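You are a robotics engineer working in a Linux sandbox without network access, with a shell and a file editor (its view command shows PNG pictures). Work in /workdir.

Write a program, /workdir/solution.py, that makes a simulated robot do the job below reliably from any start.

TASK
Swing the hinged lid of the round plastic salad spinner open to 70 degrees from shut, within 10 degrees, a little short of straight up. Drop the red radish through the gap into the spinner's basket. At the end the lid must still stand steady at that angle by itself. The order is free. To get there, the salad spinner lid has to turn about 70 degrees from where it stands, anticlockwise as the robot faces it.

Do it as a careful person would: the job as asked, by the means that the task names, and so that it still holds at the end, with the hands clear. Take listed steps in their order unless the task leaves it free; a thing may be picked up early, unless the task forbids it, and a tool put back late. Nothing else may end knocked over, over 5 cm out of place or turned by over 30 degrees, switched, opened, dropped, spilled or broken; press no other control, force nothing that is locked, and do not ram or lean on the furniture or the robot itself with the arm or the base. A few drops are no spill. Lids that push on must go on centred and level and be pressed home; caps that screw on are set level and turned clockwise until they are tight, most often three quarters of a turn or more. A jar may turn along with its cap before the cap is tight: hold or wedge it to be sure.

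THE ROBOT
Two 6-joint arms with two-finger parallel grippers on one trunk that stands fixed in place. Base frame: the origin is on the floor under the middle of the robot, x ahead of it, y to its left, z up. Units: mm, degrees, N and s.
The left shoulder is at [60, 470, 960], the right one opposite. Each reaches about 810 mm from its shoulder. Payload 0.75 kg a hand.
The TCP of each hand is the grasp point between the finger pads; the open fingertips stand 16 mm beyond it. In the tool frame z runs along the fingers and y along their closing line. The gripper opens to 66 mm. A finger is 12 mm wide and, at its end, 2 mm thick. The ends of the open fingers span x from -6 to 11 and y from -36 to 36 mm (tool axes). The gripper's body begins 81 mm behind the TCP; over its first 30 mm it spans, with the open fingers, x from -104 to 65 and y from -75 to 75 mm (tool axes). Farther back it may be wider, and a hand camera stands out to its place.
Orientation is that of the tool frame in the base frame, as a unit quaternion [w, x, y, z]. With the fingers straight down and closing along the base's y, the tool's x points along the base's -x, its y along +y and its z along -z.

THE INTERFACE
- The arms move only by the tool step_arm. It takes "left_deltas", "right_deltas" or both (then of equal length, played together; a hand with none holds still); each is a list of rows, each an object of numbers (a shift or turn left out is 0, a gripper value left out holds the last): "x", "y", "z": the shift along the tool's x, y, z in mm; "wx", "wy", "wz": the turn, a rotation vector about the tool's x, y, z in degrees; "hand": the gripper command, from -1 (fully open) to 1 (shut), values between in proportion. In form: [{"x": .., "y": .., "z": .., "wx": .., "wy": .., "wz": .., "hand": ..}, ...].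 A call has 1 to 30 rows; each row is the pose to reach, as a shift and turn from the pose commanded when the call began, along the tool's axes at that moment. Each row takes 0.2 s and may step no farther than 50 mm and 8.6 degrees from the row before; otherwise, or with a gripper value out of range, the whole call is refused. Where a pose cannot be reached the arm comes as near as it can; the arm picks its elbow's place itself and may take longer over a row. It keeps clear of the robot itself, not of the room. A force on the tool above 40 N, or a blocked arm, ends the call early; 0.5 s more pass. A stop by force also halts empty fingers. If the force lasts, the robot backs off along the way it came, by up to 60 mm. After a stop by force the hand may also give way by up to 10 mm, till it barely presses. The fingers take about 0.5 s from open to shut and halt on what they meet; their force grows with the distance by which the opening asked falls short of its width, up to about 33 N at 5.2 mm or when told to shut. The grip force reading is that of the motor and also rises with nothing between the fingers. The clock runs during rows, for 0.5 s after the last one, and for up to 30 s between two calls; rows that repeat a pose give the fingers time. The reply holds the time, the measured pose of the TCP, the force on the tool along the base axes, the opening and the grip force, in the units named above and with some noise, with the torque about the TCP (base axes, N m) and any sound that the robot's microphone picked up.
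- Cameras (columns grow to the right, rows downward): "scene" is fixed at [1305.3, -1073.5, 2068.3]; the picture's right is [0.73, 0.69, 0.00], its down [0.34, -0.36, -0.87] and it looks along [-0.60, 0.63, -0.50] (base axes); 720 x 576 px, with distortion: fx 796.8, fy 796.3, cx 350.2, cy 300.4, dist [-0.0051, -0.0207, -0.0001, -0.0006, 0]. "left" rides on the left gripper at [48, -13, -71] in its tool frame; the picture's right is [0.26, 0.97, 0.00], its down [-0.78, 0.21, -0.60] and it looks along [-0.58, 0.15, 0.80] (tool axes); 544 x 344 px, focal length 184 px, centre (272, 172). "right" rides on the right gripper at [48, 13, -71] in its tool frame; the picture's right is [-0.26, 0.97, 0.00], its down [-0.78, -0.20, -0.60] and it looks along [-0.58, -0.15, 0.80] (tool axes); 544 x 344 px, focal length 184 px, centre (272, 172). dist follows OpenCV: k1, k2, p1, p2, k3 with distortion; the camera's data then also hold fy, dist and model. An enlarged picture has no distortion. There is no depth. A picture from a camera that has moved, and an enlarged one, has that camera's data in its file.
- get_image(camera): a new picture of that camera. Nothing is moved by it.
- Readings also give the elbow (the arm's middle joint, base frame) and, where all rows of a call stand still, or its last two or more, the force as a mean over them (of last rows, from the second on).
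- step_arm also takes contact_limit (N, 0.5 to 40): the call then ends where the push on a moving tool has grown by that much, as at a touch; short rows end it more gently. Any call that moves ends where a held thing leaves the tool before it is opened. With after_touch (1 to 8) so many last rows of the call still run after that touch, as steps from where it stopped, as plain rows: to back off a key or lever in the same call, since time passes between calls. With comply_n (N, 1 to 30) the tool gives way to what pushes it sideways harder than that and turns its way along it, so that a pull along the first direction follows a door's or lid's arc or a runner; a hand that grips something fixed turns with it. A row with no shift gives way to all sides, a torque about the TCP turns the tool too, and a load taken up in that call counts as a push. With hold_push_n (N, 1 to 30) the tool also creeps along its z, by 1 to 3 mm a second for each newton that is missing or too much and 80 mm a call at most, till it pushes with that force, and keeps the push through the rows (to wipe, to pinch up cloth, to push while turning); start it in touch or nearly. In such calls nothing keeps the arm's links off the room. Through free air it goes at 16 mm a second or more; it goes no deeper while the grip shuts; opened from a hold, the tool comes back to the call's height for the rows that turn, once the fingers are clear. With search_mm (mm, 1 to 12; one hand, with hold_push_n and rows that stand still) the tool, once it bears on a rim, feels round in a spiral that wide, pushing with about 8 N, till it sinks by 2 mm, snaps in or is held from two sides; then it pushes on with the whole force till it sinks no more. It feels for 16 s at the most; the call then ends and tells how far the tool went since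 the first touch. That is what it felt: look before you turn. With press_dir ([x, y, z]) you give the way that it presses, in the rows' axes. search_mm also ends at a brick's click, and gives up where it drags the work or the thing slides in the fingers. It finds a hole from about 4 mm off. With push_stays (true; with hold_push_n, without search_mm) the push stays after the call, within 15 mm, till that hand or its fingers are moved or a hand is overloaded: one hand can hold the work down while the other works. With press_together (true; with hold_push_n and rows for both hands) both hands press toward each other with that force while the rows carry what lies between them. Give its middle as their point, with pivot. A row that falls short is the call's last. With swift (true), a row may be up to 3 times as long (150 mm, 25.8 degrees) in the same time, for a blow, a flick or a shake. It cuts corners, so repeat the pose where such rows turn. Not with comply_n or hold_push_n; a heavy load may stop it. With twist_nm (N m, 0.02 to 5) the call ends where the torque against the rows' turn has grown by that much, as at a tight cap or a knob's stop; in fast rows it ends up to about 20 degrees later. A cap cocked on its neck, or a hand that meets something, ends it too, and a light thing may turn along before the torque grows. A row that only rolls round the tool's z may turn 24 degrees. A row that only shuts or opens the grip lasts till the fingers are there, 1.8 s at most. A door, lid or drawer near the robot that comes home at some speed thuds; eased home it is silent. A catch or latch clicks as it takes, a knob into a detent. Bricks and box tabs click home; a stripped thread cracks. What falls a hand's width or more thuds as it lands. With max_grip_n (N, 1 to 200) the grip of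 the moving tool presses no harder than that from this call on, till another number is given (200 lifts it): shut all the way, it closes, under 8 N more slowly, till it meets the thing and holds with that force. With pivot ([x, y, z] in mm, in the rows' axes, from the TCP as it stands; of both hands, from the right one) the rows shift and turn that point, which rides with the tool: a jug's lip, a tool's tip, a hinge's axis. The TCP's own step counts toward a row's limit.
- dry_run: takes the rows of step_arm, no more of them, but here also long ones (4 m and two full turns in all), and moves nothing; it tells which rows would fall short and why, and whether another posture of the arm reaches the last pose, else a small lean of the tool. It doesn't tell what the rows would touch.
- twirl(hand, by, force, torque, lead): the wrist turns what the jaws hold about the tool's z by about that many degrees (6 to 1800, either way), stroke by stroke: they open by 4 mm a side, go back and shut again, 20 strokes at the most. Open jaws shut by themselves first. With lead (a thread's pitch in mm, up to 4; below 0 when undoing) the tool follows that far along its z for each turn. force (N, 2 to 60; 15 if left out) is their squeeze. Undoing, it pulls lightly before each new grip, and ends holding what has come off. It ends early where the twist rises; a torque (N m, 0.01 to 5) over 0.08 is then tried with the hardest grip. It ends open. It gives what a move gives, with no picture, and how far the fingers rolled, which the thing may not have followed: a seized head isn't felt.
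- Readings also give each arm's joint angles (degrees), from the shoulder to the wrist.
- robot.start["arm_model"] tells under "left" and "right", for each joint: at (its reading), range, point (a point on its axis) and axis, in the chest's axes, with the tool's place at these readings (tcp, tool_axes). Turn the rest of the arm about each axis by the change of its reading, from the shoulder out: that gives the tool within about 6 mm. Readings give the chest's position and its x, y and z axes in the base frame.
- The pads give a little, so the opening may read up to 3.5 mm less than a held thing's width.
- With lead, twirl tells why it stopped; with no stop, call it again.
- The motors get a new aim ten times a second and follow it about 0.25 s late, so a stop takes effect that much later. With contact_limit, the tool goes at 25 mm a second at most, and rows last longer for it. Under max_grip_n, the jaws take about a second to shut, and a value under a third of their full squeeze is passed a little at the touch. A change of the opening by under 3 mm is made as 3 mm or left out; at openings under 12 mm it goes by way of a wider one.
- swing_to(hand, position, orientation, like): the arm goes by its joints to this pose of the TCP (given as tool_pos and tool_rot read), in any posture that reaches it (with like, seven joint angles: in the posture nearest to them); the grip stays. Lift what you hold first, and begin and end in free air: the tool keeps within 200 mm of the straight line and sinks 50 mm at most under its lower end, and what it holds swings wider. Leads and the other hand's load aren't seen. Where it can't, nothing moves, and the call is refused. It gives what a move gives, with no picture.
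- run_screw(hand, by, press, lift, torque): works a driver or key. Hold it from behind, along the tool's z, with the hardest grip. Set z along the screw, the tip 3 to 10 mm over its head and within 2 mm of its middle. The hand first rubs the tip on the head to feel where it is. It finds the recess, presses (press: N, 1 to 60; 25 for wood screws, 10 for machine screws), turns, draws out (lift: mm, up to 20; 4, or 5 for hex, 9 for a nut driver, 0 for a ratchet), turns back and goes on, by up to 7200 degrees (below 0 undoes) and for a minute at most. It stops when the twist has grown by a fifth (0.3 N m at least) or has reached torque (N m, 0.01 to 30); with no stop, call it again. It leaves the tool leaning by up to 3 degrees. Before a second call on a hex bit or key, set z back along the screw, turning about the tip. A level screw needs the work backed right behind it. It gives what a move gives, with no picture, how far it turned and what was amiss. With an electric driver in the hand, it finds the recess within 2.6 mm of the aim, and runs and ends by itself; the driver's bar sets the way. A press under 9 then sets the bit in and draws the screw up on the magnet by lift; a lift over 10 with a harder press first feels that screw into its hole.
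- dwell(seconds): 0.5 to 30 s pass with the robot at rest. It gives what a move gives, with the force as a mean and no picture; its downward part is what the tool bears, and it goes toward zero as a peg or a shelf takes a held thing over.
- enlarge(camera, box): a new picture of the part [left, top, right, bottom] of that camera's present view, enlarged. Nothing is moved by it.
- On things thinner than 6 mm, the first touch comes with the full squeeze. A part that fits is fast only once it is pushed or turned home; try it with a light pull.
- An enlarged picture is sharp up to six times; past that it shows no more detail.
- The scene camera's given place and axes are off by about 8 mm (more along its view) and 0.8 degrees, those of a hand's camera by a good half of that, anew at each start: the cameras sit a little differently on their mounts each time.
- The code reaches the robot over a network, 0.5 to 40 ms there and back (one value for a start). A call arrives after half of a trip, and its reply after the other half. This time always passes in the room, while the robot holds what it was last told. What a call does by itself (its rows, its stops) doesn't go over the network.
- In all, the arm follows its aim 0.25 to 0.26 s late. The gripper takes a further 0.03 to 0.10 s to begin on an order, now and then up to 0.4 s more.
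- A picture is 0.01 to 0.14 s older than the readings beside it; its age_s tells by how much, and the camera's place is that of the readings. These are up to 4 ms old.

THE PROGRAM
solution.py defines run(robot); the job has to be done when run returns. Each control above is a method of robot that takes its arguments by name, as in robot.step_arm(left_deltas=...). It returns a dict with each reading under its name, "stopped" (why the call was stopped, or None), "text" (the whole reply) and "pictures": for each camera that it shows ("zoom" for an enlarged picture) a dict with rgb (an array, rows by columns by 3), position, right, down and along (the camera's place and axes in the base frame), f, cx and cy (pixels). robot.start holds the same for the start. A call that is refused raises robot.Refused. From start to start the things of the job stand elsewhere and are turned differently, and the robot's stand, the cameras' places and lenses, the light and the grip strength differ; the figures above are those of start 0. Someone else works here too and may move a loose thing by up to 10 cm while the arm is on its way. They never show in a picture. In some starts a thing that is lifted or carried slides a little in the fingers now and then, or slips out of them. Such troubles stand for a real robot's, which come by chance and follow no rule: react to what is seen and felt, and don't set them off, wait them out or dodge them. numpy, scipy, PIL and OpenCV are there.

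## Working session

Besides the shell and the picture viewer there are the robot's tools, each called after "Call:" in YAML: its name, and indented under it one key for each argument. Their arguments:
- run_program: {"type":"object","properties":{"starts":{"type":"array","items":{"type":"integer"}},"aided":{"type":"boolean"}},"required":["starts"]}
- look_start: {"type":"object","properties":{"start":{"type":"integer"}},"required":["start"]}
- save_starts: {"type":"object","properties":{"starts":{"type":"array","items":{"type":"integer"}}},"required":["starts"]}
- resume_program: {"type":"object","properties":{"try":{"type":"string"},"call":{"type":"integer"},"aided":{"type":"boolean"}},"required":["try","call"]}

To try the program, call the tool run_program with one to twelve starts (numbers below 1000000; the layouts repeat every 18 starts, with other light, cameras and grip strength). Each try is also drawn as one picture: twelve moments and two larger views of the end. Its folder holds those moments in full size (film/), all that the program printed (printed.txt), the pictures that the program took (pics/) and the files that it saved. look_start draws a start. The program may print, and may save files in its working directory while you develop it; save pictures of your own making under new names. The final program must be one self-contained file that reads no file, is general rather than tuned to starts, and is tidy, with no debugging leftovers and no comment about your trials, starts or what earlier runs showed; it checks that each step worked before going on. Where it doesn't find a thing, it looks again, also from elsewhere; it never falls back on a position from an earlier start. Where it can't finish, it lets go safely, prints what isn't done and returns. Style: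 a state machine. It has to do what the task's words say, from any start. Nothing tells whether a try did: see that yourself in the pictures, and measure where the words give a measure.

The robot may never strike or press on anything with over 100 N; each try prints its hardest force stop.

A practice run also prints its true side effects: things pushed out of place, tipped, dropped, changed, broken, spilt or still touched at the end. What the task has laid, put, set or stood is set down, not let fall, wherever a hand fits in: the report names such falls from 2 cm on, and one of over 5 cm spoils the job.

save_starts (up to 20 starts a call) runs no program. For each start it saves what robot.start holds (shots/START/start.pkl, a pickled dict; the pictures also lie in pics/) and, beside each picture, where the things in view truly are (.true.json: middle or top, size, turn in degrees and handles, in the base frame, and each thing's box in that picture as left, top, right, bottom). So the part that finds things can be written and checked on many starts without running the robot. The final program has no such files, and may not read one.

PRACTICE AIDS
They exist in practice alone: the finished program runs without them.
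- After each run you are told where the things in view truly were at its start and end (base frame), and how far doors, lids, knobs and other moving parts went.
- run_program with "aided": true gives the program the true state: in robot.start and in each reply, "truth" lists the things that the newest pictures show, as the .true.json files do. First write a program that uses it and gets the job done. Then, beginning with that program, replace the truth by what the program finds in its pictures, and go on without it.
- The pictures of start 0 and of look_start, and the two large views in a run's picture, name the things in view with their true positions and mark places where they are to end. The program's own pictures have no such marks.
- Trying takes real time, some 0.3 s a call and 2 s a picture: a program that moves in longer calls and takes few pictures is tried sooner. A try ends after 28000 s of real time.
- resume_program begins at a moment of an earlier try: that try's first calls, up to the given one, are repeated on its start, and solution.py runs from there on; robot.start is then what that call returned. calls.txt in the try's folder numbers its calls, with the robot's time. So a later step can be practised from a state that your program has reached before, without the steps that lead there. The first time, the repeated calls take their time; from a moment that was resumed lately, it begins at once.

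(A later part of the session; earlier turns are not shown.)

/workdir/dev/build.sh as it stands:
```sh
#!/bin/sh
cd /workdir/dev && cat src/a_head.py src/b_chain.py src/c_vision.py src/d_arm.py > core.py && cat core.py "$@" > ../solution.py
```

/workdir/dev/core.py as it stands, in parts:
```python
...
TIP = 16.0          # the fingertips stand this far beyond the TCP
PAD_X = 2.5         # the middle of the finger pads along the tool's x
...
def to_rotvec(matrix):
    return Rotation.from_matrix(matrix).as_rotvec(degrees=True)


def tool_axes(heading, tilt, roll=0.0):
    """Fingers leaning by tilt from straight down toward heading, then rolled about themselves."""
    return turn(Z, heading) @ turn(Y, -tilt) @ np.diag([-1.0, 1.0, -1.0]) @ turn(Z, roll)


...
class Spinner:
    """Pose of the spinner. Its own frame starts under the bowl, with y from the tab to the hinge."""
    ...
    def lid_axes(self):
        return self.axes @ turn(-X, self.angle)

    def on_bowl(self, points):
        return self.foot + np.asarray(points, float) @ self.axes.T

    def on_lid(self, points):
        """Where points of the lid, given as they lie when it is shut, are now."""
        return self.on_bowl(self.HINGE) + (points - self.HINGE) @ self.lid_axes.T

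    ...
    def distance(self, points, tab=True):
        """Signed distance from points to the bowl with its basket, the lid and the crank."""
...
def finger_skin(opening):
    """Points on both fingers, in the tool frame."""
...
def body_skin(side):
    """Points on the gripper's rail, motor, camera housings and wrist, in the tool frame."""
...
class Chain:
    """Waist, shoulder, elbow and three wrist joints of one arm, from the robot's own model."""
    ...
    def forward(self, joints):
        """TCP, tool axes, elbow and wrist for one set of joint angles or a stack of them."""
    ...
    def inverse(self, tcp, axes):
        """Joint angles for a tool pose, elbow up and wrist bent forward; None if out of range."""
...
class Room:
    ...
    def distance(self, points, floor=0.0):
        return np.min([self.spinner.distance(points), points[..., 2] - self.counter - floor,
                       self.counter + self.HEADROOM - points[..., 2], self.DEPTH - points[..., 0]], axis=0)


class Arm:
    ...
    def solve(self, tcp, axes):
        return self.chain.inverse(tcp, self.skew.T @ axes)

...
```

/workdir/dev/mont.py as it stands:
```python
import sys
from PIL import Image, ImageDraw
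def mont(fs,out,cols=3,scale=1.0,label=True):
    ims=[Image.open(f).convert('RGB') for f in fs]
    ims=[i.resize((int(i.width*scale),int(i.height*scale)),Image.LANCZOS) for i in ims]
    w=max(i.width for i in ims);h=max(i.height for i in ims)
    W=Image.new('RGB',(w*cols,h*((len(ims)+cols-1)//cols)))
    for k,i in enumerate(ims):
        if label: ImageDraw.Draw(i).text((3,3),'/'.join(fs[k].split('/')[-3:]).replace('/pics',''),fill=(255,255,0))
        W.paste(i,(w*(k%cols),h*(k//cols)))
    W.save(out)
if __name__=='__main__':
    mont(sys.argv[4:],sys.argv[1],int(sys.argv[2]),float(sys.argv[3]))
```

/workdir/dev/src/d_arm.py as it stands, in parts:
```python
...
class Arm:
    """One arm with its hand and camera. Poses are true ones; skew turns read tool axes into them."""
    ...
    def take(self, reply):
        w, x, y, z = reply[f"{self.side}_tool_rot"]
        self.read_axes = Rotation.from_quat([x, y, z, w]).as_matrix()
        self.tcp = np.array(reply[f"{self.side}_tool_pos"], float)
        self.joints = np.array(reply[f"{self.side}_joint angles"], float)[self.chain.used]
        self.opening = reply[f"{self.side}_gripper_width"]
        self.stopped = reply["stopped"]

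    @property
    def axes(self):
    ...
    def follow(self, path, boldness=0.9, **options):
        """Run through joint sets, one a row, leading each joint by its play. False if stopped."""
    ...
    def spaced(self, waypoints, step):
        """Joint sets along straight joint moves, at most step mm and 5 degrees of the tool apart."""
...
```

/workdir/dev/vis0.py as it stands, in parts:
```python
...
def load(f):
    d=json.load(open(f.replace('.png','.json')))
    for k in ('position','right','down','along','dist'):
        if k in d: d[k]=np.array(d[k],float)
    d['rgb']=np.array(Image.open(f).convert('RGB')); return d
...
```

```bash
cd /workdir/dev && cat > t3.py <<'E'
from core import *
import pickle,json,glob
np.set_printoptions(suppress=True,precision=2,linewidth=180)
def jac(ch,q):
    p,R=ch.forward(q)[:2]; P,RR=ch.forward(q+np.eye(6)*0.01)[:2]
    return np.c_[(P-p)/1000,np.radians(to_rotvec(RR@R.T))].T/np.radians(0.01)
for s in (1,5,12):
    D=pickle.load(open(f'/workdir/runs/006_start{s}/log.pkl','rb'))
    ch=Chain(D['start'],'left'); rows=[]
    for e in D['log']:
        if e['side']!='left': continue
        q=np.delete(e['r']['left_joint angles'],2); W=np.r_[e['r']['left_contact_force'],e['r']['left_moment']]
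        qc=ch.inverse(e['p'],e['R']); 
        if qc is None: continue
        lever=np.linalg.norm((ch.forward(q)[3]-ch.shoulder)[:2])/500
        rows.append((jac(ch,q),q-qc,W,lever,q))
    for name,fn in (('pinv',lambda J:np.linalg.pinv(J[:3].T)),('3',lambda J:np.c_[np.linalg.inv(J[:3,:3].T),np.zeros((3,3))]),('full',lambda J:np.linalg.inv(J.T)[:3]),
        *[(f'damp{l}',lambda J,l=l:np.linalg.solve(J[:3]@J[:3].T+l*np.eye(3),J[:3])) for l in (1e-3,3e-3,1e-2)]):
        A=np.vstack([np.c_[fn(J)*lag,fn(J)[:,1:3],fn(J)[:,1:2]*lv] for J,lag,W,lv,q in rows]); b=np.concatenate([r[2][:3] for r in rows])
        x=np.linalg.lstsq(A,b,rcond=None)[0]; print(s,name,x,np.std(A@x-b),np.std(b))
    if s==5:
        for J,lag,W,lv,q in rows[20:45]: print(q[1:3],lag,W[:3],np.linalg.solve(np.eye(3),J[:3,:3].T@W[:3]),W[3:])
E
python t3.py
```

```text
1 pinv [    -6.22      4.       12.27     -7.01      7.38 -41433.18      3.08     -0.48     -6.34] 7.521965116598456 12.395784406513528
1 3 [-0.    3.12  2.62 -0.    0.    0.    3.71  0.72 -7.5 ] 7.786842907915239 12.395784406513528
1 full [ 1.33  3.05  1.28 -1.64 -0.72 -1.22  3.56  0.37 -7.5 ] 5.813220434361776 12.395784406513528
1 damp0.001 [    -6.28      4.05     12.46     -7.08      7.5  -41839.67      3.12     -0.48     -6.41] 7.539534705643591 12.395784406513528
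1 damp0.003 [    -6.38      4.13     12.84     -7.21      7.75 -42618.98      3.2      -0.5      -6.55] 7.574588896776083 12.395784406513528
1 damp0.01 [    -6.71      4.42     14.12     -7.63      8.57 -45034.46      3.47     -0.55     -7.01] 7.695587422626295 12.395784406513528
5 pinv [    -1.04      2.83      8.09      0.05      2.14 -12782.14      3.85     -0.97     -7.66] 6.390202886973151 10.437232779827387
5 3 [ 0.22  2.37  1.37  0.   -0.    0.    3.08  0.17 -5.85] 7.200792601248456 10.437232779827387
5 full [-0.83  2.72 -0.31  2.95  3.19 -0.01  2.19  0.57 -4.6 ] 6.2451724291828965 10.437232779827387
5 damp0.001 [    -1.05      2.86      8.21      0.06      2.17 -13000.28      3.86     -0.99     -7.71] 6.396573866770773 10.437232779827387
5 damp0.003 [    -1.08      2.92      8.46      0.08      2.21 -13430.86      3.87     -1.02     -7.79] 6.409703243677032 10.437232779827387
5 damp0.01 [    -1.16      3.13      9.28      0.16      2.36 -14881.33      3.9      -1.11     -8.01] 6.457964214592219 10.437232779827387
[-11.8  70.4] [ 0.24 -0.52  0.86 -0.42 -0.55  0.2 ] [ -7.5   6.8 -14.9] [-0.53  2.03  5.15] [-0.22 -0.26 -0.06]
[40.7 31.6] [ 0.18 -0.63  2.13 -0.2  -0.36 -0.17] [ -9.9  22.8 -10.4] [-4.42  2.14  4.32] [-0.11 -0.02 -0.2 ]
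[41.3 31.5] [ 0.5   1.25 -0.15 -0.59  0.64 -0.05] [  6.7 -14.8   8.1] [ 2.75 -2.27 -3.32] [0.18 0.29 0.21]
[37.1 41.6] [ 0.12  2.46 -0.   -0.91  0.26  0.12] [ 12.  -27.1   7.8] [ 4.82 -0.45 -4.69] [0.25 0.03 0.21]
[36.3 40.1] [ 0.25  2.48  0.49 -0.33 -0.29  0.11] [-0.1 -0.4 -7.7] [0.2  4.53 2.73] [-0.27 -0.06 -0.29]
[40.6 31.3] [ 0.26  0.58 -0.17 -0.32  0.55 -0.32] [-13.   23.1  -9.6] [-3.31  1.4   4.1 ] [0.13 0.02 0.21]
[41.  32.3] [-0.2   0.71  0.97 -0.06 -0.62 -0.05] [-1.   3.4 -2.9] [-0.88  1.18  1.13] [-0.12  0.06 -0.16]
[40.8 31.5] [ 0.36  0.51  0.34 -0.65 -0.15  0.15] [-8.9 18.2 -8. ] [-3.07  1.47  3.35] [-0.14 -0.29 -0.19]
[41.9 27.9] [ 0.22  1.06 -1.11 -0.63  0.73 -0.53] [-5.3  9.1 -2.1] [-1.13 -0.54  0.87] [ 0.15 -0.01  0.14]
[37.8 52.9] [-0.07  2.74 -0.71  0.13  0.37  0.08] [ 11.  -25.8   2.6] [ 4.8   1.96 -3.07] [0.07 0.21 0.35]
[37.5 53.6] [ 0.    2.55 -0.49 -0.12 -0.08 -0.44] [  9.5 -20.8   2.5] [ 3.57  1.35 -2.68] [-0.11  0.06 -0.2 ]
[37.4 51.7] [ 0.15  0.37  0.31  0.04 -0.29 -0.18] [-9.3 21.8 -5.4] [-4.11 -0.03  3.52] [-0.2   0.05 -0.38]
[37.5 49. ] [ 0.06  2.41 -0.22 -0.52  0.13 -0.06] [-1.1  7.7 -6.8] [-2.34  2.95  2.92] [-0.12 -0.17 -0.29]
[32.5 59.2] [ 0.31  2.55 -0.35 -0.22  0.62 -0.34] [  9.5 -23.9   4.1] [ 4.55  1.01 -3.81] [0.16 0.15 0.32]
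[35.7 53.8] [ 0.2   0.32  0.18  0.11  0.14 -0.67] [-9.5 21.4 -5. ] [-3.75 -0.35  3.42] [-0.09  0.1  -0.23]
[38.7 47. ] [ 0.27  0.48  0.14 -0.5   0.19  0.15] [-9.9 24.3 -5.9] [-4.69 -0.35  3.44] [-0.08 -0.19 -0.3 ]
[37.7 52.6] [ 0.29  2.93 -0.93  0.13  0.49 -0.55] [ 10.3 -26.6   3.8] [ 5.51  1.42 -3.44] [0.07 0.19 0.31]
[37.5 51.9] [-0.09  1.89  0.95 -0.8  -0.49  0.49] [-0.3  5.  -6.8] [-1.79  3.44  2.83] [-0.14 -0.16 -0.33]
[22.6 49.9] [ 0.4   2.06  0.51 -1.02 -0.38 -0.06] [-1.6  1.6 -8.5] [0.33 4.3  3.4 ] [-0.26 -0.19  0.03]
[27.2 64.7] [ 0.48  0.48 -1.16 -1.01  0.94  0.18] [ 1.3 -3.2  5.9] [ 0.27 -3.14 -2.84] [0.35 0.15 0.06]
[27.2 65.6] [ 0.34  0.55 -0.64 -0.6   0.66  0.3 ] [ 1.9 -5.3  6.2] [ 0.56 -3.24 -3.39] [0.33 0.27 0.  ]
[27.2 65.3] [-0.1   1.85  0.02 -0.35  0.19 -0.  ] [-2.5  6.8 -7.9] [-0.65  4.09  4.31] [-0.36 -0.1   0.01]
[29.3 61. ] [ 0.24  0.1   0.55 -0.65 -0.02 -0.1 ] [-10.1  18.7  -7. ] [-0.33  3.05  6.6 ] [-0.19 -0.18 -0.03]
[31.9 60.6] [-0.16  0.05  0.13 -0.53  0.37 -0.09] [-3.2  6.5  1.3] [-0.22 -0.88  1.01] [0.33 0.22 0.01]
[29.5 64.6] [ 0.31  2.94 -1.4  -1.13  1.04  0.5 ] [ 10.9 -20.9   3.8] [ 0.56 -1.65 -6.35] [0.34 0.13 0.06]
12 pinv [   2.73    2.1    11.65    7.4     5.99 2526.62    0.61    2.08   -1.32] 6.100563283642084 10.6777301735099
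12 3 [-0.19  1.7   3.39  0.    0.    0.    0.36  1.69 -1.32] 6.714784990019201 10.6777301735099
12 full [ 1.41  2.28  2.08 -2.89 -2.41  0.58 -2.73  0.31  0.23] 4.997488374291332 10.6777301735099
12 damp0.001 [   2.76    2.13   11.82    7.4     6.07 2615.81    0.62    2.1    -1.36] 6.098898112900702 10.6777301735099
12 damp0.003 [   2.8     2.2    12.16    7.41    6.25 2791.5     0.63    2.13   -1.42] 6.09641126999467 10.6777301735099
12 damp0.01 [   2.95    2.45   13.31    7.43    6.82 3382.01    0.65    2.25   -1.66] 6.095383923971579 10.6777301735099
```

```bash
cd /workdir/dev && sed -i "/cam in tool/d" src/d_arm.py && python - <<'E'
s=open('/workdir/dev/src/d_arm.py').read()
s=s.replace('''        self.stopped = reply["stopped"]
''','''        self.stopped = reply["stopped"]
        self.force = np.array(reply[f"{self.side}_contact_force"], float)
''')
open('/workdir/dev/src/d_arm.py','w').write(s)
E
cat > e_fric.py <<'E'

def run(robot):
    np.set_printoptions(suppress=True, precision=0, linewidth=160)
    L = Arm(robot, 'left')
    def go(q,step=28):
        L.follow(L.spaced([L.joints,np.array(q,float)],step)); return f"{np.linalg.norm(L.force):.0f}{'!' if L.stopped else ''}"
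    go([40,-15,70,-40,90,-60]); go([78,10,50,-94,74,-160])
    for sh in (54,35):
      out=[]
      for e in (32,38,44,50,58):
        a=go([78,sh,e-3,-94,74,-160]); b=go([77,sh-6,e+3,-90,73,-155],7); c=go([76,sh-12,e,-86,72,-150],7)
        out.append(f'{e}: {a} {b} {c}')
      print(sh,' | '.join(out))
E
./build.sh e_fric.py
```

```text
(no output)
```

Call:
run_program:
  starts: [16,0,1,2,3,5]
  aided: true

```text
start 16: the program ran to its end; ended at 82 s after 32 calls; force stops 1, the hardest at 40 N; side effects: none; picture: runs/010_start16/film.png
truly, at the start (base frame, mm): salad spinner lid middle [530.0, 100.0, 1039.0], turned to -0.0 degrees (shut 0.0, open 100.0); radish middle [461.0, -188.0, 924.0], turned -20.0 degrees; walnut middle [332.0, 350.0, 925.0], turned -90.0 degrees
truly, at the end (base frame, mm): salad spinner lid middle [530.0, 100.0, 1039.0], turned to -0.0 degrees (shut 0.0, open 100.0); radish middle [461.0, -188.0, 924.0], turned -20.0 degrees; salad spinner crank middle [579.0, 100.0, 1082.0], turned to 0.0 degrees (shut 0.0, open 360.0); spinner basket middle [530.0, 100.0, 953.0], turned to 0.0 degrees (shut 0.0, open 360.0); salad spinner middle [530.0, 111.0, 970.0], turned 0.0 degrees
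truly, parts that move: salad spinner lid turns from 0 (shut) to 100 (open) degrees: -0 at the start, -0 to -0 on the way, -0 at the end; salad spinner crank turns from 0 (shut) to 360 (open) degrees: 0 at the start, 0 to 0 on the way, 0 at the end; spinner basket turns from 0 (shut) to 360 (open) degrees: 0 at the start, 0 to 0 on the way, 0 at the end; peninsula outer top drawer slides from 0 (shut) to 420 (open) mm: 0 at the start, 0 to 0 on the way, 0 at the end; peninsula outer second drawer slides from 0 (shut) to 420 (open) mm: 0 at the start, 0 to 0 on the way, 0 at the end
54 32: 22 35! 20 | 38: 7 38 33 | 44: 8 33 9 | 50: 8 30 7 | 58: 9 29 8
35 32: 11 36 12 | 38: 31 35 9 | 44: 5 22 9 | 50: 8 29 7 | 58: 8 27 8

start 0: the program ran to its end; ended at 80 s after 32 calls; force stops 0; side effects: none; picture: runs/010_start0/film.png
truly, at the start (base frame, mm): salad spinner lid middle [530.0, 200.0, 1039.0], turned to -0.0 degrees (shut 0.0, open 100.0); radish middle [343.0, -13.0, 924.0], turned 8.0 degrees; walnut middle [265.0, 450.0, 925.0], turned -90.0 degrees; salad spinner crank middle [579.0, 200.0, 1082.0], turned to 0.0 degrees (shut 0.0, open 360.0); salad spinner middle [530.0, 211.0, 970.0], turned 0.0 degrees; spinner basket middle [530.0, 200.0, 953.0], turned to 0.0 degrees (shut 0.0, open 360.0)
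truly, at the end (base frame, mm): salad spinner lid middle [530.0, 200.0, 1039.0], turned to -0.0 degrees (shut 0.0, open 100.0); radish middle [343.0, -13.0, 924.0], turned 8.0 degrees; salad spinner crank middle [579.0, 200.0, 1082.0], turned to 0.0 degrees (shut 0.0, open 360.0); spinner basket middle [530.0, 200.0, 953.0], turned to 0.0 degrees (shut 0.0, open 360.0); salad spinner middle [530.0, 211.0, 970.0], turned 0.0 degrees
truly, parts that move: salad spinner lid turns from 0 (shut) to 100 (open) degrees: -0 at the start, -0 to -0 on the way, -0 at the end; salad spinner crank turns from 0 (shut) to 360 (open) degrees: 0 at the start, 0 to 0 on the way, 0 at the end; spinner basket turns from 0 (shut) to 360 (open) degrees: 0 at the start, 0 to 0 on the way, 0 at the end; peninsula outer top drawer slides from 0 (shut) to 420 (open) mm: 0 at the start, 0 to 0 on the way, 0 at the end
54 32: 25 8 7 | 38: 4 33 8 | 44: 5 31 8 | 50: 9 30 7 | 58: 6 26 9
35 32: 30 32 23 | 38: 10 31 7 | 44: 8 29 7 | 50: 6 28 7 | 58: 9 26 7

start 1: the program ran to its end; ended at 80 s after 32 calls; force stops 0; side effects: none; picture: runs/010_start1/film.png
truly, at the start (base frame, mm): salad spinner lid middle [530.0, 150.0, 1039.0], turned to -0.0 degrees (shut 0.0, open 100.0); radish middle [289.0, -164.0, 924.0], turned 162.0 degrees; walnut middle [400.0, 348.0, 925.0], turned -90.0 degrees; salad spinner crank middle [579.0, 150.0, 1082.0], turned to 0.0 degrees (shut 0.0, open 360.0); salad spinner middle [530.0, 161.0, 970.0], turned 0.0 degrees; spinner basket middle [530.0, 150.0, 953.0], turned to 0.0 degrees (shut 0.0, open 360.0)
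truly, at the end (base frame, mm): salad spinner lid middle [530.0, 150.0, 1039.0], turned to -0.0 degrees (shut 0.0, open 100.0); radish middle [289.0, -164.0, 924.0], turned 162.0 degrees; salad spinner crank middle [579.0, 150.0, 1082.0], turned to 0.0 degrees (shut 0.0, open 360.0); spinner basket middle [530.0, 150.0, 953.0], turned to 0.0 degrees (shut 0.0, open 360.0); salad spinner middle [530.0, 161.0, 970.0], turned 0.0 degrees
truly, parts that move: salad spinner lid turns from 0 (shut) to 100 (open) degrees: -0 at the start, -0 to -0 on the way, -0 at the end; salad spinner crank turns from 0 (shut) to 360 (open) degrees: 0 at the start, 0 to 0 on the way, 0 at the end; spinner basket turns from 0 (shut) to 360 (open) degrees: 0 at the start, 0 to 0 on the way, 0 at the end; peninsula outer top drawer slides from 0 (shut) to 420 (open) mm: 0 at the start, 0 to 0 on the way, 0 at the end
54 32: 33 16 6 | 38: 9 35 7 | 44: 5 33 7 | 50: 4 30 8 | 58: 7 26 8
35 32: 9 33 7 | 38: 9 32 9 | 44: 8 30 14 | 50: 8 28 16 | 58: 7 26 8

start 2: the program ran to its end; ended at 81 s after 32 calls; force stops 0; side effects: none; picture: runs/010_start2/film.png
truly, at the start (base frame, mm): salad spinner lid middle [530.0, 150.0, 1039.0], turned to -0.0 degrees (shut 0.0, open 100.0); radish middle [517.0, -34.0, 924.0], turned 75.0 degrees; walnut middle [587.0, 400.0, 925.0], turned -90.0 degrees; salad spinner crank middle [579.0, 150.0, 1082.0], turned to 0.0 degrees (shut 0.0, open 360.0); salad spinner middle [530.0, 161.0, 970.0], turned 0.0 degrees; spinner basket middle [530.0, 150.0, 953.0], turned to 0.0 degrees (shut 0.0, open 360.0)
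truly, at the end (base frame, mm): salad spinner lid middle [530.0, 150.0, 1039.0], turned to -0.0 degrees (shut 0.0, open 100.0); radish middle [517.0, -34.0, 924.0], turned 75.0 degrees; salad spinner crank middle [579.0, 150.0, 1082.0], turned to 0.0 degrees (shut 0.0, open 360.0); spinner basket middle [530.0, 150.0, 953.0], turned to 0.0 degrees (shut 0.0, open 360.0); salad spinner middle [530.0, 161.0, 970.0], turned 0.0 degrees
truly, parts that move: salad spinner lid turns from 0 (shut) to 100 (open) degrees: -0 at the start, -0 to -0 on the way, -0 at the end; salad spinner crank turns from 0 (shut) to 360 (open) degrees: 0 at the start, 0 to 0 on the way, 0 at the end; spinner basket turns from 0 (shut) to 360 (open) degrees: 0 at the start, 0 to 0 on the way, 0 at the end; peninsula outer second drawer slides from 0 (shut) to 420 (open) mm: 0 at the start, 0 to 0 on the way, 0 at the end
54 32: 2 31 9 | 38: 10 34 8 | 44: 7 23 7 | 50: 9 25 8 | 58: 10 27 8
35 32: 7 32 15 | 38: 8 29 9 | 44: 9 30 9 | 50: 7 29 8 | 58: 4 26 9

start 3: the program ran to its end; ended at 79 s after 32 calls; force stops 0; side effects: none; picture: runs/010_start3/film.png
truly, at the start (base frame, mm): salad spinner lid middle [530.0, 200.0, 1039.0], turned to -0.0 degrees (shut 0.0, open 100.0); radish middle [431.0, -87.0, 924.0], turned 66.0 degrees; walnut middle [485.0, 450.0, 925.0], turned -90.0 degrees; salad spinner crank middle [579.0, 200.0, 1082.0], turned to 0.0 degrees (shut 0.0, open 360.0); salad spinner middle [530.0, 211.0, 970.0], turned 0.0 degrees; spinner basket middle [530.0, 200.0, 953.0], turned to 0.0 degrees (shut 0.0, open 360.0)
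truly, at the end (base frame, mm): salad spinner lid middle [530.0, 200.0, 1039.0], turned to -0.0 degrees (shut 0.0, open 100.0); radish middle [431.0, -87.0, 924.0], turned 66.0 degrees; salad spinner crank middle [579.0, 200.0, 1082.0], turned to 0.0 degrees (shut 0.0, open 360.0); spinner basket middle [530.0, 200.0, 953.0], turned to 0.0 degrees (shut 0.0, open 360.0); salad spinner middle [530.0, 211.0, 970.0], turned 0.0 degrees
truly, parts that move: salad spinner lid turns from 0 (shut) to 100 (open) degrees: -0 at the start, -0 to -0 on the way, -0 at the end; salad spinner crank turns from 0 (shut) to 360 (open) degrees: 0 at the start, 0 to 0 on the way, 0 at the end; spinner basket turns from 0 (shut) to 360 (open) degrees: 0 at the start, 0 to 0 on the way, 0 at the end; peninsula outer top drawer slides from 0 (shut) to 420 (open) mm: 0 at the start, 0 to 0 on the way, 0 at the end
54 32: 31 30 8 | 38: 8 34 8 | 44: 8 31 8 | 50: 18 24 8 | 58: 6 8 7
35 32: 8 33 23 | 38: 8 22 8 | 44: 5 29 8 | 50: 7 28 7 | 58: 7 26 7

start 5: the program ran to its end; ended at 82 s after 32 calls; force stops 0; side effects: none; picture: runs/010_start5/film.png
truly, at the start (base frame, mm): salad spinner lid middle [580.0, 150.0, 1039.0], turned to -0.0 degrees (shut 0.0, open 100.0); radish middle [346.0, -64.0, 924.0], turned -71.0 degrees; walnut middle [450.0, 472.0, 925.0], turned -90.0 degrees
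truly, at the end (base frame, mm): salad spinner lid middle [580.0, 150.0, 1039.0], turned to -0.0 degrees (shut 0.0, open 100.0); radish middle [338.0, -41.0, 923.0], turned 150.0 degrees; salad spinner crank middle [629.0, 150.0, 1082.0], turned to 0.0 degrees (shut 0.0, open 360.0); spinner basket middle [580.0, 150.0, 953.0], turned to 0.0 degrees (shut 0.0, open 360.0); salad spinner middle [580.0, 161.0, 970.0], turned 0.0 degrees
truly, parts that move: salad spinner lid turns from 0 (shut) to 100 (open) degrees: -0 at the start, -0 to -0 on the way, -0 at the end; salad spinner crank turns from 0 (shut) to 360 (open) degrees: 0 at the start, 0 to 0 on the way, 0 at the end; spinner basket turns from 0 (shut) to 360 (open) degrees: 0 at the start, 0 to 0 on the way, 0 at the end; peninsula outer top drawer slides from 0 (shut) to 420 (open) mm: 0 at the start, 0 to 0 on the way, 0 at the end
54 32: 30 33 10 | 38: 9 33 10 | 44: 8 30 7 | 50: 6 28 24 | 58: 13 24 7
35 32: 8 31 8 | 38: 7 31 7 | 44: 24 26 7 | 50: 7 27 8 | 58: 7 24 6
```

```bash
cd /workdir/dev && cat > t_hook2.py <<'E'
from core import *
import pickle,sys
np.set_printoptions(suppress=True,precision=0,linewidth=180)
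st=pickle.load(open('/workdir/shots/16/start.pkl','rb')); ch=Chain(st,'left'); B=body_skin('left')
for c in ((530,100),(580,150),(530,150),(580,200),(530,200)):
  sp=Spinner(np.array([*c,910.])); out=[]
  for op in (66,30,0):
    F=finger_skin(op)
    for h,t,r,(tx,ty) in itertools.product(range(-25,26,5),range(50,101,10),range(-180,180,15),((2,-132),(-4,-134))):
        R=tool_axes(h,t,r)
        for sd in ((-1,1) if op else (1,)):
            if op and abs(R[2,1])>0.5 and sd!=-np.sign(R[2,1]): continue
            tip=np.array([PAD_X,sd*op/2,TIP]); p=np.array([tx,ty,115])-R@tip
            P=F@R.T+p; under=(np.abs(P[:,0])<19)&(P[:,1]>-142)&(F[:,1]*tip[1]>=0); p[2]+=124-P[under,2].max()
            q0=ch.inverse(sp.on_bowl(p),R)
            if q0 is None or q0[2]<42: continue
            cf=min(sp.distance(sp.on_bowl(F@R.T+p-[0,0,d]),tab=False).min() for d in (0,10))
            if cf<3: continue
            cb=min(sp.distance(sp.on_bowl(B@R.T+p-[0,0,d])).min() for d in (0,10))
            if cb<8: continue
            qs=[ch.inverse(s.on_lid(p),s.lid_axes@R) for s in [replace(sp,angle=a) for a in (-3,12,25,40,58,77)]]
            if any(q is None for q in qs) or np.abs(np.diff(qs,axis=0)).max()>45: continue
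            qs=np.array(qs); out.append((op,h,t,r,tx,sd,cf,cb,qs[:,2].min(),qs[:,4].min()))
  out=np.array(out); print(c,len(out))
  for op in (66,30,0):
    for emin in (42,48,54):
        o=out[(out[:,0]==op)&(out[:,8]>=emin)]
        if len(o):
            o=o[np.argsort(-np.minimum(o[:,6],o[:,7]-6))][:3]; print('  ',emin,*o)
  sys.stdout.flush()
E
time python t_hook2.py
```

```text
(530, 100) 15
   42 [  66.    5.  100. -105.   -4.    1.   10.   12.   46.   63.] [  66.    5.   90. -105.   -4.    1.   10.    9.   44.   51.] [  66.    5.   90. -120.   -4.    1.   12.    9.   49.   51.]
   48 [  66.    5.   90. -120.   -4.    1.   12.    9.   49.   51.] [  66.    5.  100. -120.   -4.    1.   12.    9.   50.   63.]
(580, 150) 100
   42 [  66.   10.   80. -120.   -4.    1.   12.   17.   45.   35.] [  66.   10.  100. -105.   -4.    1.   11.   22.   46.   57.] [  66.   10.   90. -105.   -4.    1.   11.   20.   45.   46.]
   48 [  66.   10.  100. -120.   -4.    1.   12.   16.   50.   57.] [  66.   10.   90. -120.   -4.    1.   12.   15.   49.   45.] [ 66.   5. 100. -90.  -4.   1.   9.  12.  51.  54.]
   54 [  66.    5.  100. -105.   -4.    1.   10.   12.   55.   53.] [  66.    5.   90. -105.   -4.    1.   10.    9.   54.   41.] [  66.    5.   90. -120.   -4.    1.   12.    9.   58.   41.]
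   42 [ 30.   5. 100. -90.  -4.   1.   9.  12.  50.  55.] [  30.   10.   90. -105.   -4.    1.    5.   21.   42.   48.] [ 30.   5.  90. -90.  -4.   1.   8.  10.  51.  43.]
   48 [ 30.   5. 100. -90.  -4.   1.   9.  12.  50.  55.] [ 30.   5.  90. -90.  -4.   1.   8.  10.  51.  43.] [  30.    5.   90. -105.   -4.    1.    5.    9.   53.   43.]
   42 [  0.   5. 100. -90.  -4.   1.   9.  12.  48.  57.] [   0.    5.  100. -105.   -4.    1.    6.   13.   48.   57.] [   0.    5.   90. -105.   -4.    1.    5.   13.   51.   45.]
   48 [  0.   5. 100. -90.  -4.   1.   9.  12.  48.  57.] [   0.    5.  100. -105.   -4.    1.    6.   13.   48.   57.] [   0.    5.   90. -105.   -4.    1.    5.   13.   51.   45.]
(530, 150) 450
   42 [  66.   15.   70. -120.   -4.    1.   13.   24.   43.   36.] [  66.   15.   80. -120.   -4.    1.   12.   23.   50.   44.] [  66.   20.   90. -120.   -4.    1.   12.   29.   42.   60.]
   48 [  66.   15.   80. -120.   -4.    1.   12.   23.   50.   44.] [  66.   15.   90. -120.   -4.    1.   12.   22.   53.   54.] [66. 15. 90. 60. -4. -1. 12. 18. 51. 55.]
   54 [  66.   10.   80. -120.   -4.    1.   12.   17.   58.   37.] [  66.   10.   80. -105.   -4.    1.   11.   18.   54.   38.] [  66.   10.  100. -105.   -4.    1.   11.   22.   59.   62.]
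   42 [ 30.  15. 100. -90.  -4.   1.  11.  33.  43.  67.] [ 30.  10.  90. -90.  -4.   1.  10.  21.  55.  51.] [ 30.  10. 100. -90.  -4.   1.  10.  23.  54.  63.]
   48 [ 30.  10.  90. -90.  -4.   1.  10.  21.  55.  51.] [ 30.  10. 100. -90.  -4.   1.  10.  23.  54.  63.] [ 30.  10.  90. 120.  -4.  -1.   8.  15.  48.  53.]
   54 [ 30.  10.  90. -90.  -4.   1.  10.  21.  55.  51.] [ 30.  10.  90. -90.   2.   1.   7.  15.  54.  51.] [ 30.   5. 100. -75.  -4.   1.   8.  12.  61.  60.]
   42 [  0.  15.  90. -90.  -4.   1.  11.  32.  44.  59.] [  0.  10. 100. -90.  -4.   1.  11.  23.  53.  65.] [  0.  10.  90. -90.  -4.   1.  10.  21.  54.  54.]
   48 [  0.  10. 100. -90.  -4.   1.  11.  23.  53.  65.] [  0.  10.  90. -90.  -4.   1.  10.  21.  54.  54.] [  0.  10. 100.  90.  -4.   1.  11.  15.  50.  65.]
   54 [  0.  10.  90. -90.  -4.   1.  10.  21.  54.  54.] [   0.   10.   90. -105.   -4.    1.    8.   23.   54.   54.] [   0.   10.   90. -120.   -4.    1.    7.   13.   54.   54.]
(580, 200) 902
   42 [  66.   10.   90. -165.   -4.   -1.   13.   27.   45.   50.] [66. 10. 90. 15. -4.  1. 13. 26. 44. 50.] [  66.   15.   70. -120.   -4.    1.   13.   24.   51.   34.]
   48 [  66.   15.   70. -120.   -4.    1.   13.   24.   51.   34.] [  66.   20.   80. -120.   -4.    1.   13.   28.   48.   45.] [  66.   15.   80. -120.   -4.    1.   12.   23.   57.   37.]
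   54 [  66.   15.   80. -120.   -4.    1.   12.   23.   57.   37.] [  66.   15.   90. -120.   -4.    1.   12.   22.   60.   45.] [66. 15. 90. 60. -4. -1. 12. 18. 58. 46.]
   42 [  30.   15.   90. -165.   -4.   -1.   15.   21.   43.   54.] [30. 15. 90. 15. -4.  1. 15. 21. 43. 53.] [30. 15. 90.  0. -4.  1. 13. 20. 43. 53.]
   48 [ 30.  15.  90. -90.  -4.   1.  11.  32.  53.  48.] [30. 15. 90. 90. -4. -1. 11. 21. 50. 49.] [ 30.  15. 100.  90.  -4.  -1.  11.  22.  50.  59.]
   54 [ 30.  10.  90. -90.  -4.   1.  10.  21.  61.  42.] [ 30.  10. 100. -90.  -4.   1.  10.  23.  61.  53.] [ 30.  10. 100. -75.  -4.   1.  10.  23.  59.  54.]
   42 [  0.  15.  70. -60.  -4.   1.  13.  28.  48.  38.] [  0.  15.  90. 120.  -4.   1.  13.  19.  50.  51.] [  0.  15.  90. 105.  -4.   1.  12.  21.  50.  51.]
   48 [  0.  15.  70. -60.  -4.   1.  13.  28.  48.  38.] [  0.  15.  90. 120.  -4.   1.  13.  19.  50.  51.] [  0.  15.  90. 105.  -4.   1.  12.  21.  50.  51.]
   54 [  0.  10. 100. -75.  -4.   1.  11.  22.  60.  55.] [  0.  10. 100. -90.  -4.   1.  11.  23.  60.  55.] [  0.  10.  90. -90.  -4.   1.  10.  21.  61.  44.]
(530, 200) 1695
   42 [66. 15. 90. 15. -4.  1. 15. 32. 48. 58.] [  66.   15.   90. -165.   -4.   -1.   15.   32.   49.   58.] [66. 15. 80. 15. -4.  1. 15. 31. 47. 50.]
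   48 [  66.   15.   90. -165.   -4.   -1.   15.   32.   49.   58.] [  66.   15.   80. -165.   -4.   -1.   15.   31.   48.   50.] [  66.   15.   70. -150.   -4.   -1.   14.   25.   49.   44.]
   54 [  66.   10.   90. -165.   -4.   -1.   13.   27.   58.   53.] [66. 10. 90. 15. -4.  1. 13. 26. 58. 52.] [  66.   20.   70. -120.   -4.    1.   13.   28.   57.   42.]
   42 [  30.   20.   90. -165.   -4.   -1.   16.   27.   48.   62.] [30. 20. 90. 15. -4.  1. 16. 27. 47. 62.] [30. 20. 80. 15. -4.  1. 16. 26. 46. 54.]
   48 [  30.   20.   80. -150.   -4.   -1.   16.   23.   49.   54.] [  30.   20.   90. -150.   -4.   -1.   15.   25.   49.   62.] [  30.   15.   90. -165.   -4.   -1.   15.   21.   58.   56.]
   54 [  30.   15.   90. -165.   -4.   -1.   15.   21.   58.   56.] [30. 15. 90. 15. -4.  1. 15. 21. 57. 55.] [  30.   15.  100. -165.   -4.   -1.   14.   21.   55.   65.]
   42 [ 0. 25. 80. 30. -4.  1. 17. 23. 43. 59.] [   0.   25.   80. -150.   -4.    1.   17.   23.   45.   59.] [ 0. 25. 80. 15. -4.  1. 16. 24. 43. 59.]
   48 [   0.   20.  100. -165.   -4.    1.   15.   21.   54.   69.] [  0.  20. 100.  15.  -4.   1.  15.  21.  53.  69.] [   0.   20.  100. -150.   -4.    1.   15.   21.   54.   69.]
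   54 [   0.   20.   90. -135.   -4.    1.   14.   20.   56.   60.] [ 0. 20. 90. 45. -4.  1. 14. 21. 54. 60.] [  0.  20.  80. -45.  -4.   1.  14.  29.  56.  51.]
real	0m39.039s
user	0m38.238s
sys	0m0.145s
```

```bash
cd /workdir && Q=runs/009_start0/pics; python dev/mont.py v/a.png 2 1.4 $Q/046_left.png $Q/050_left.png $Q/053_left.png $Q/054_zoom.png; python - <<'E'
import json,glob
s=set()
for f in sorted(glob.glob('/workdir/shots/*/pics/000_scene.true.json')):
    t=json.load(open(f)); t=t if isinstance(t,list) else t['things']
    for x in t:
        if x['name']=='radish': s.add((tuple(x['size']),))
print(s)
print(json.dumps(t)[:2500])
E
```

```text
{((26.0, 30.0, 29.0),)}
[{"name": "salad spinner lid", "centre": [530.0, 150.0, 1039.0], "handles": [[530.0, 20.0, 1038.0]], "moves": "turns", "axis": [-1.0, 0.0, 0.0], "pivot": [530.0, 277.0, 1036.0], "now": -0.0, "shut_open": [0.0, 100.0], "box": [168, 353, 329, 448]}, {"name": "radish", "centre": [363.0, -33.0, 924.0], "size": [26.0, 30.0, 29.0], "yaw": -162.0, "tilt": 0, "foot_top_z": [910.0, 939.0], "box": [401, 447, 419, 467]}, {"name": "walnut", "centre": [400.0, 451.0, 925.0], "size": [37.0, 30.0, 30.0], "yaw": -90.0, "tilt": 0, "foot_top_z": [910.0, 940.0], "box": [99, 595, 125, 604]}, {"name": "salad spinner crank", "centre": [579.0, 150.0, 1082.0], "handles": [[590.0, 150.0, 1091.0]], "moves": "turns", "axis": [0.0, 0.0, -1.0], "pivot": [530.0, 150.0, 1046.0], "now": 0.0, "shut_open": [0.0, 360.0], "box": [220, 340, 253, 393]}, {"name": "salad spinner", "centre": [530.0, 161.0, 970.0], "size": [230.0, 247.0, 120.0], "yaw": 0.0, "tilt": 0, "foot_top_z": [910.0, 1030.0], "box": [167, 408, 325, 506]}, {"name": "spinner basket", "centre": [530.0, 150.0, 953.0], "moves": "turns", "axis": [0.0, 0.0, -1.0], "pivot":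 [530.0, 150.0, 960.0], "now": 0.0, "shut_open": [0.0, 360.0], "box": [193, 425, 314, 496]}]
```

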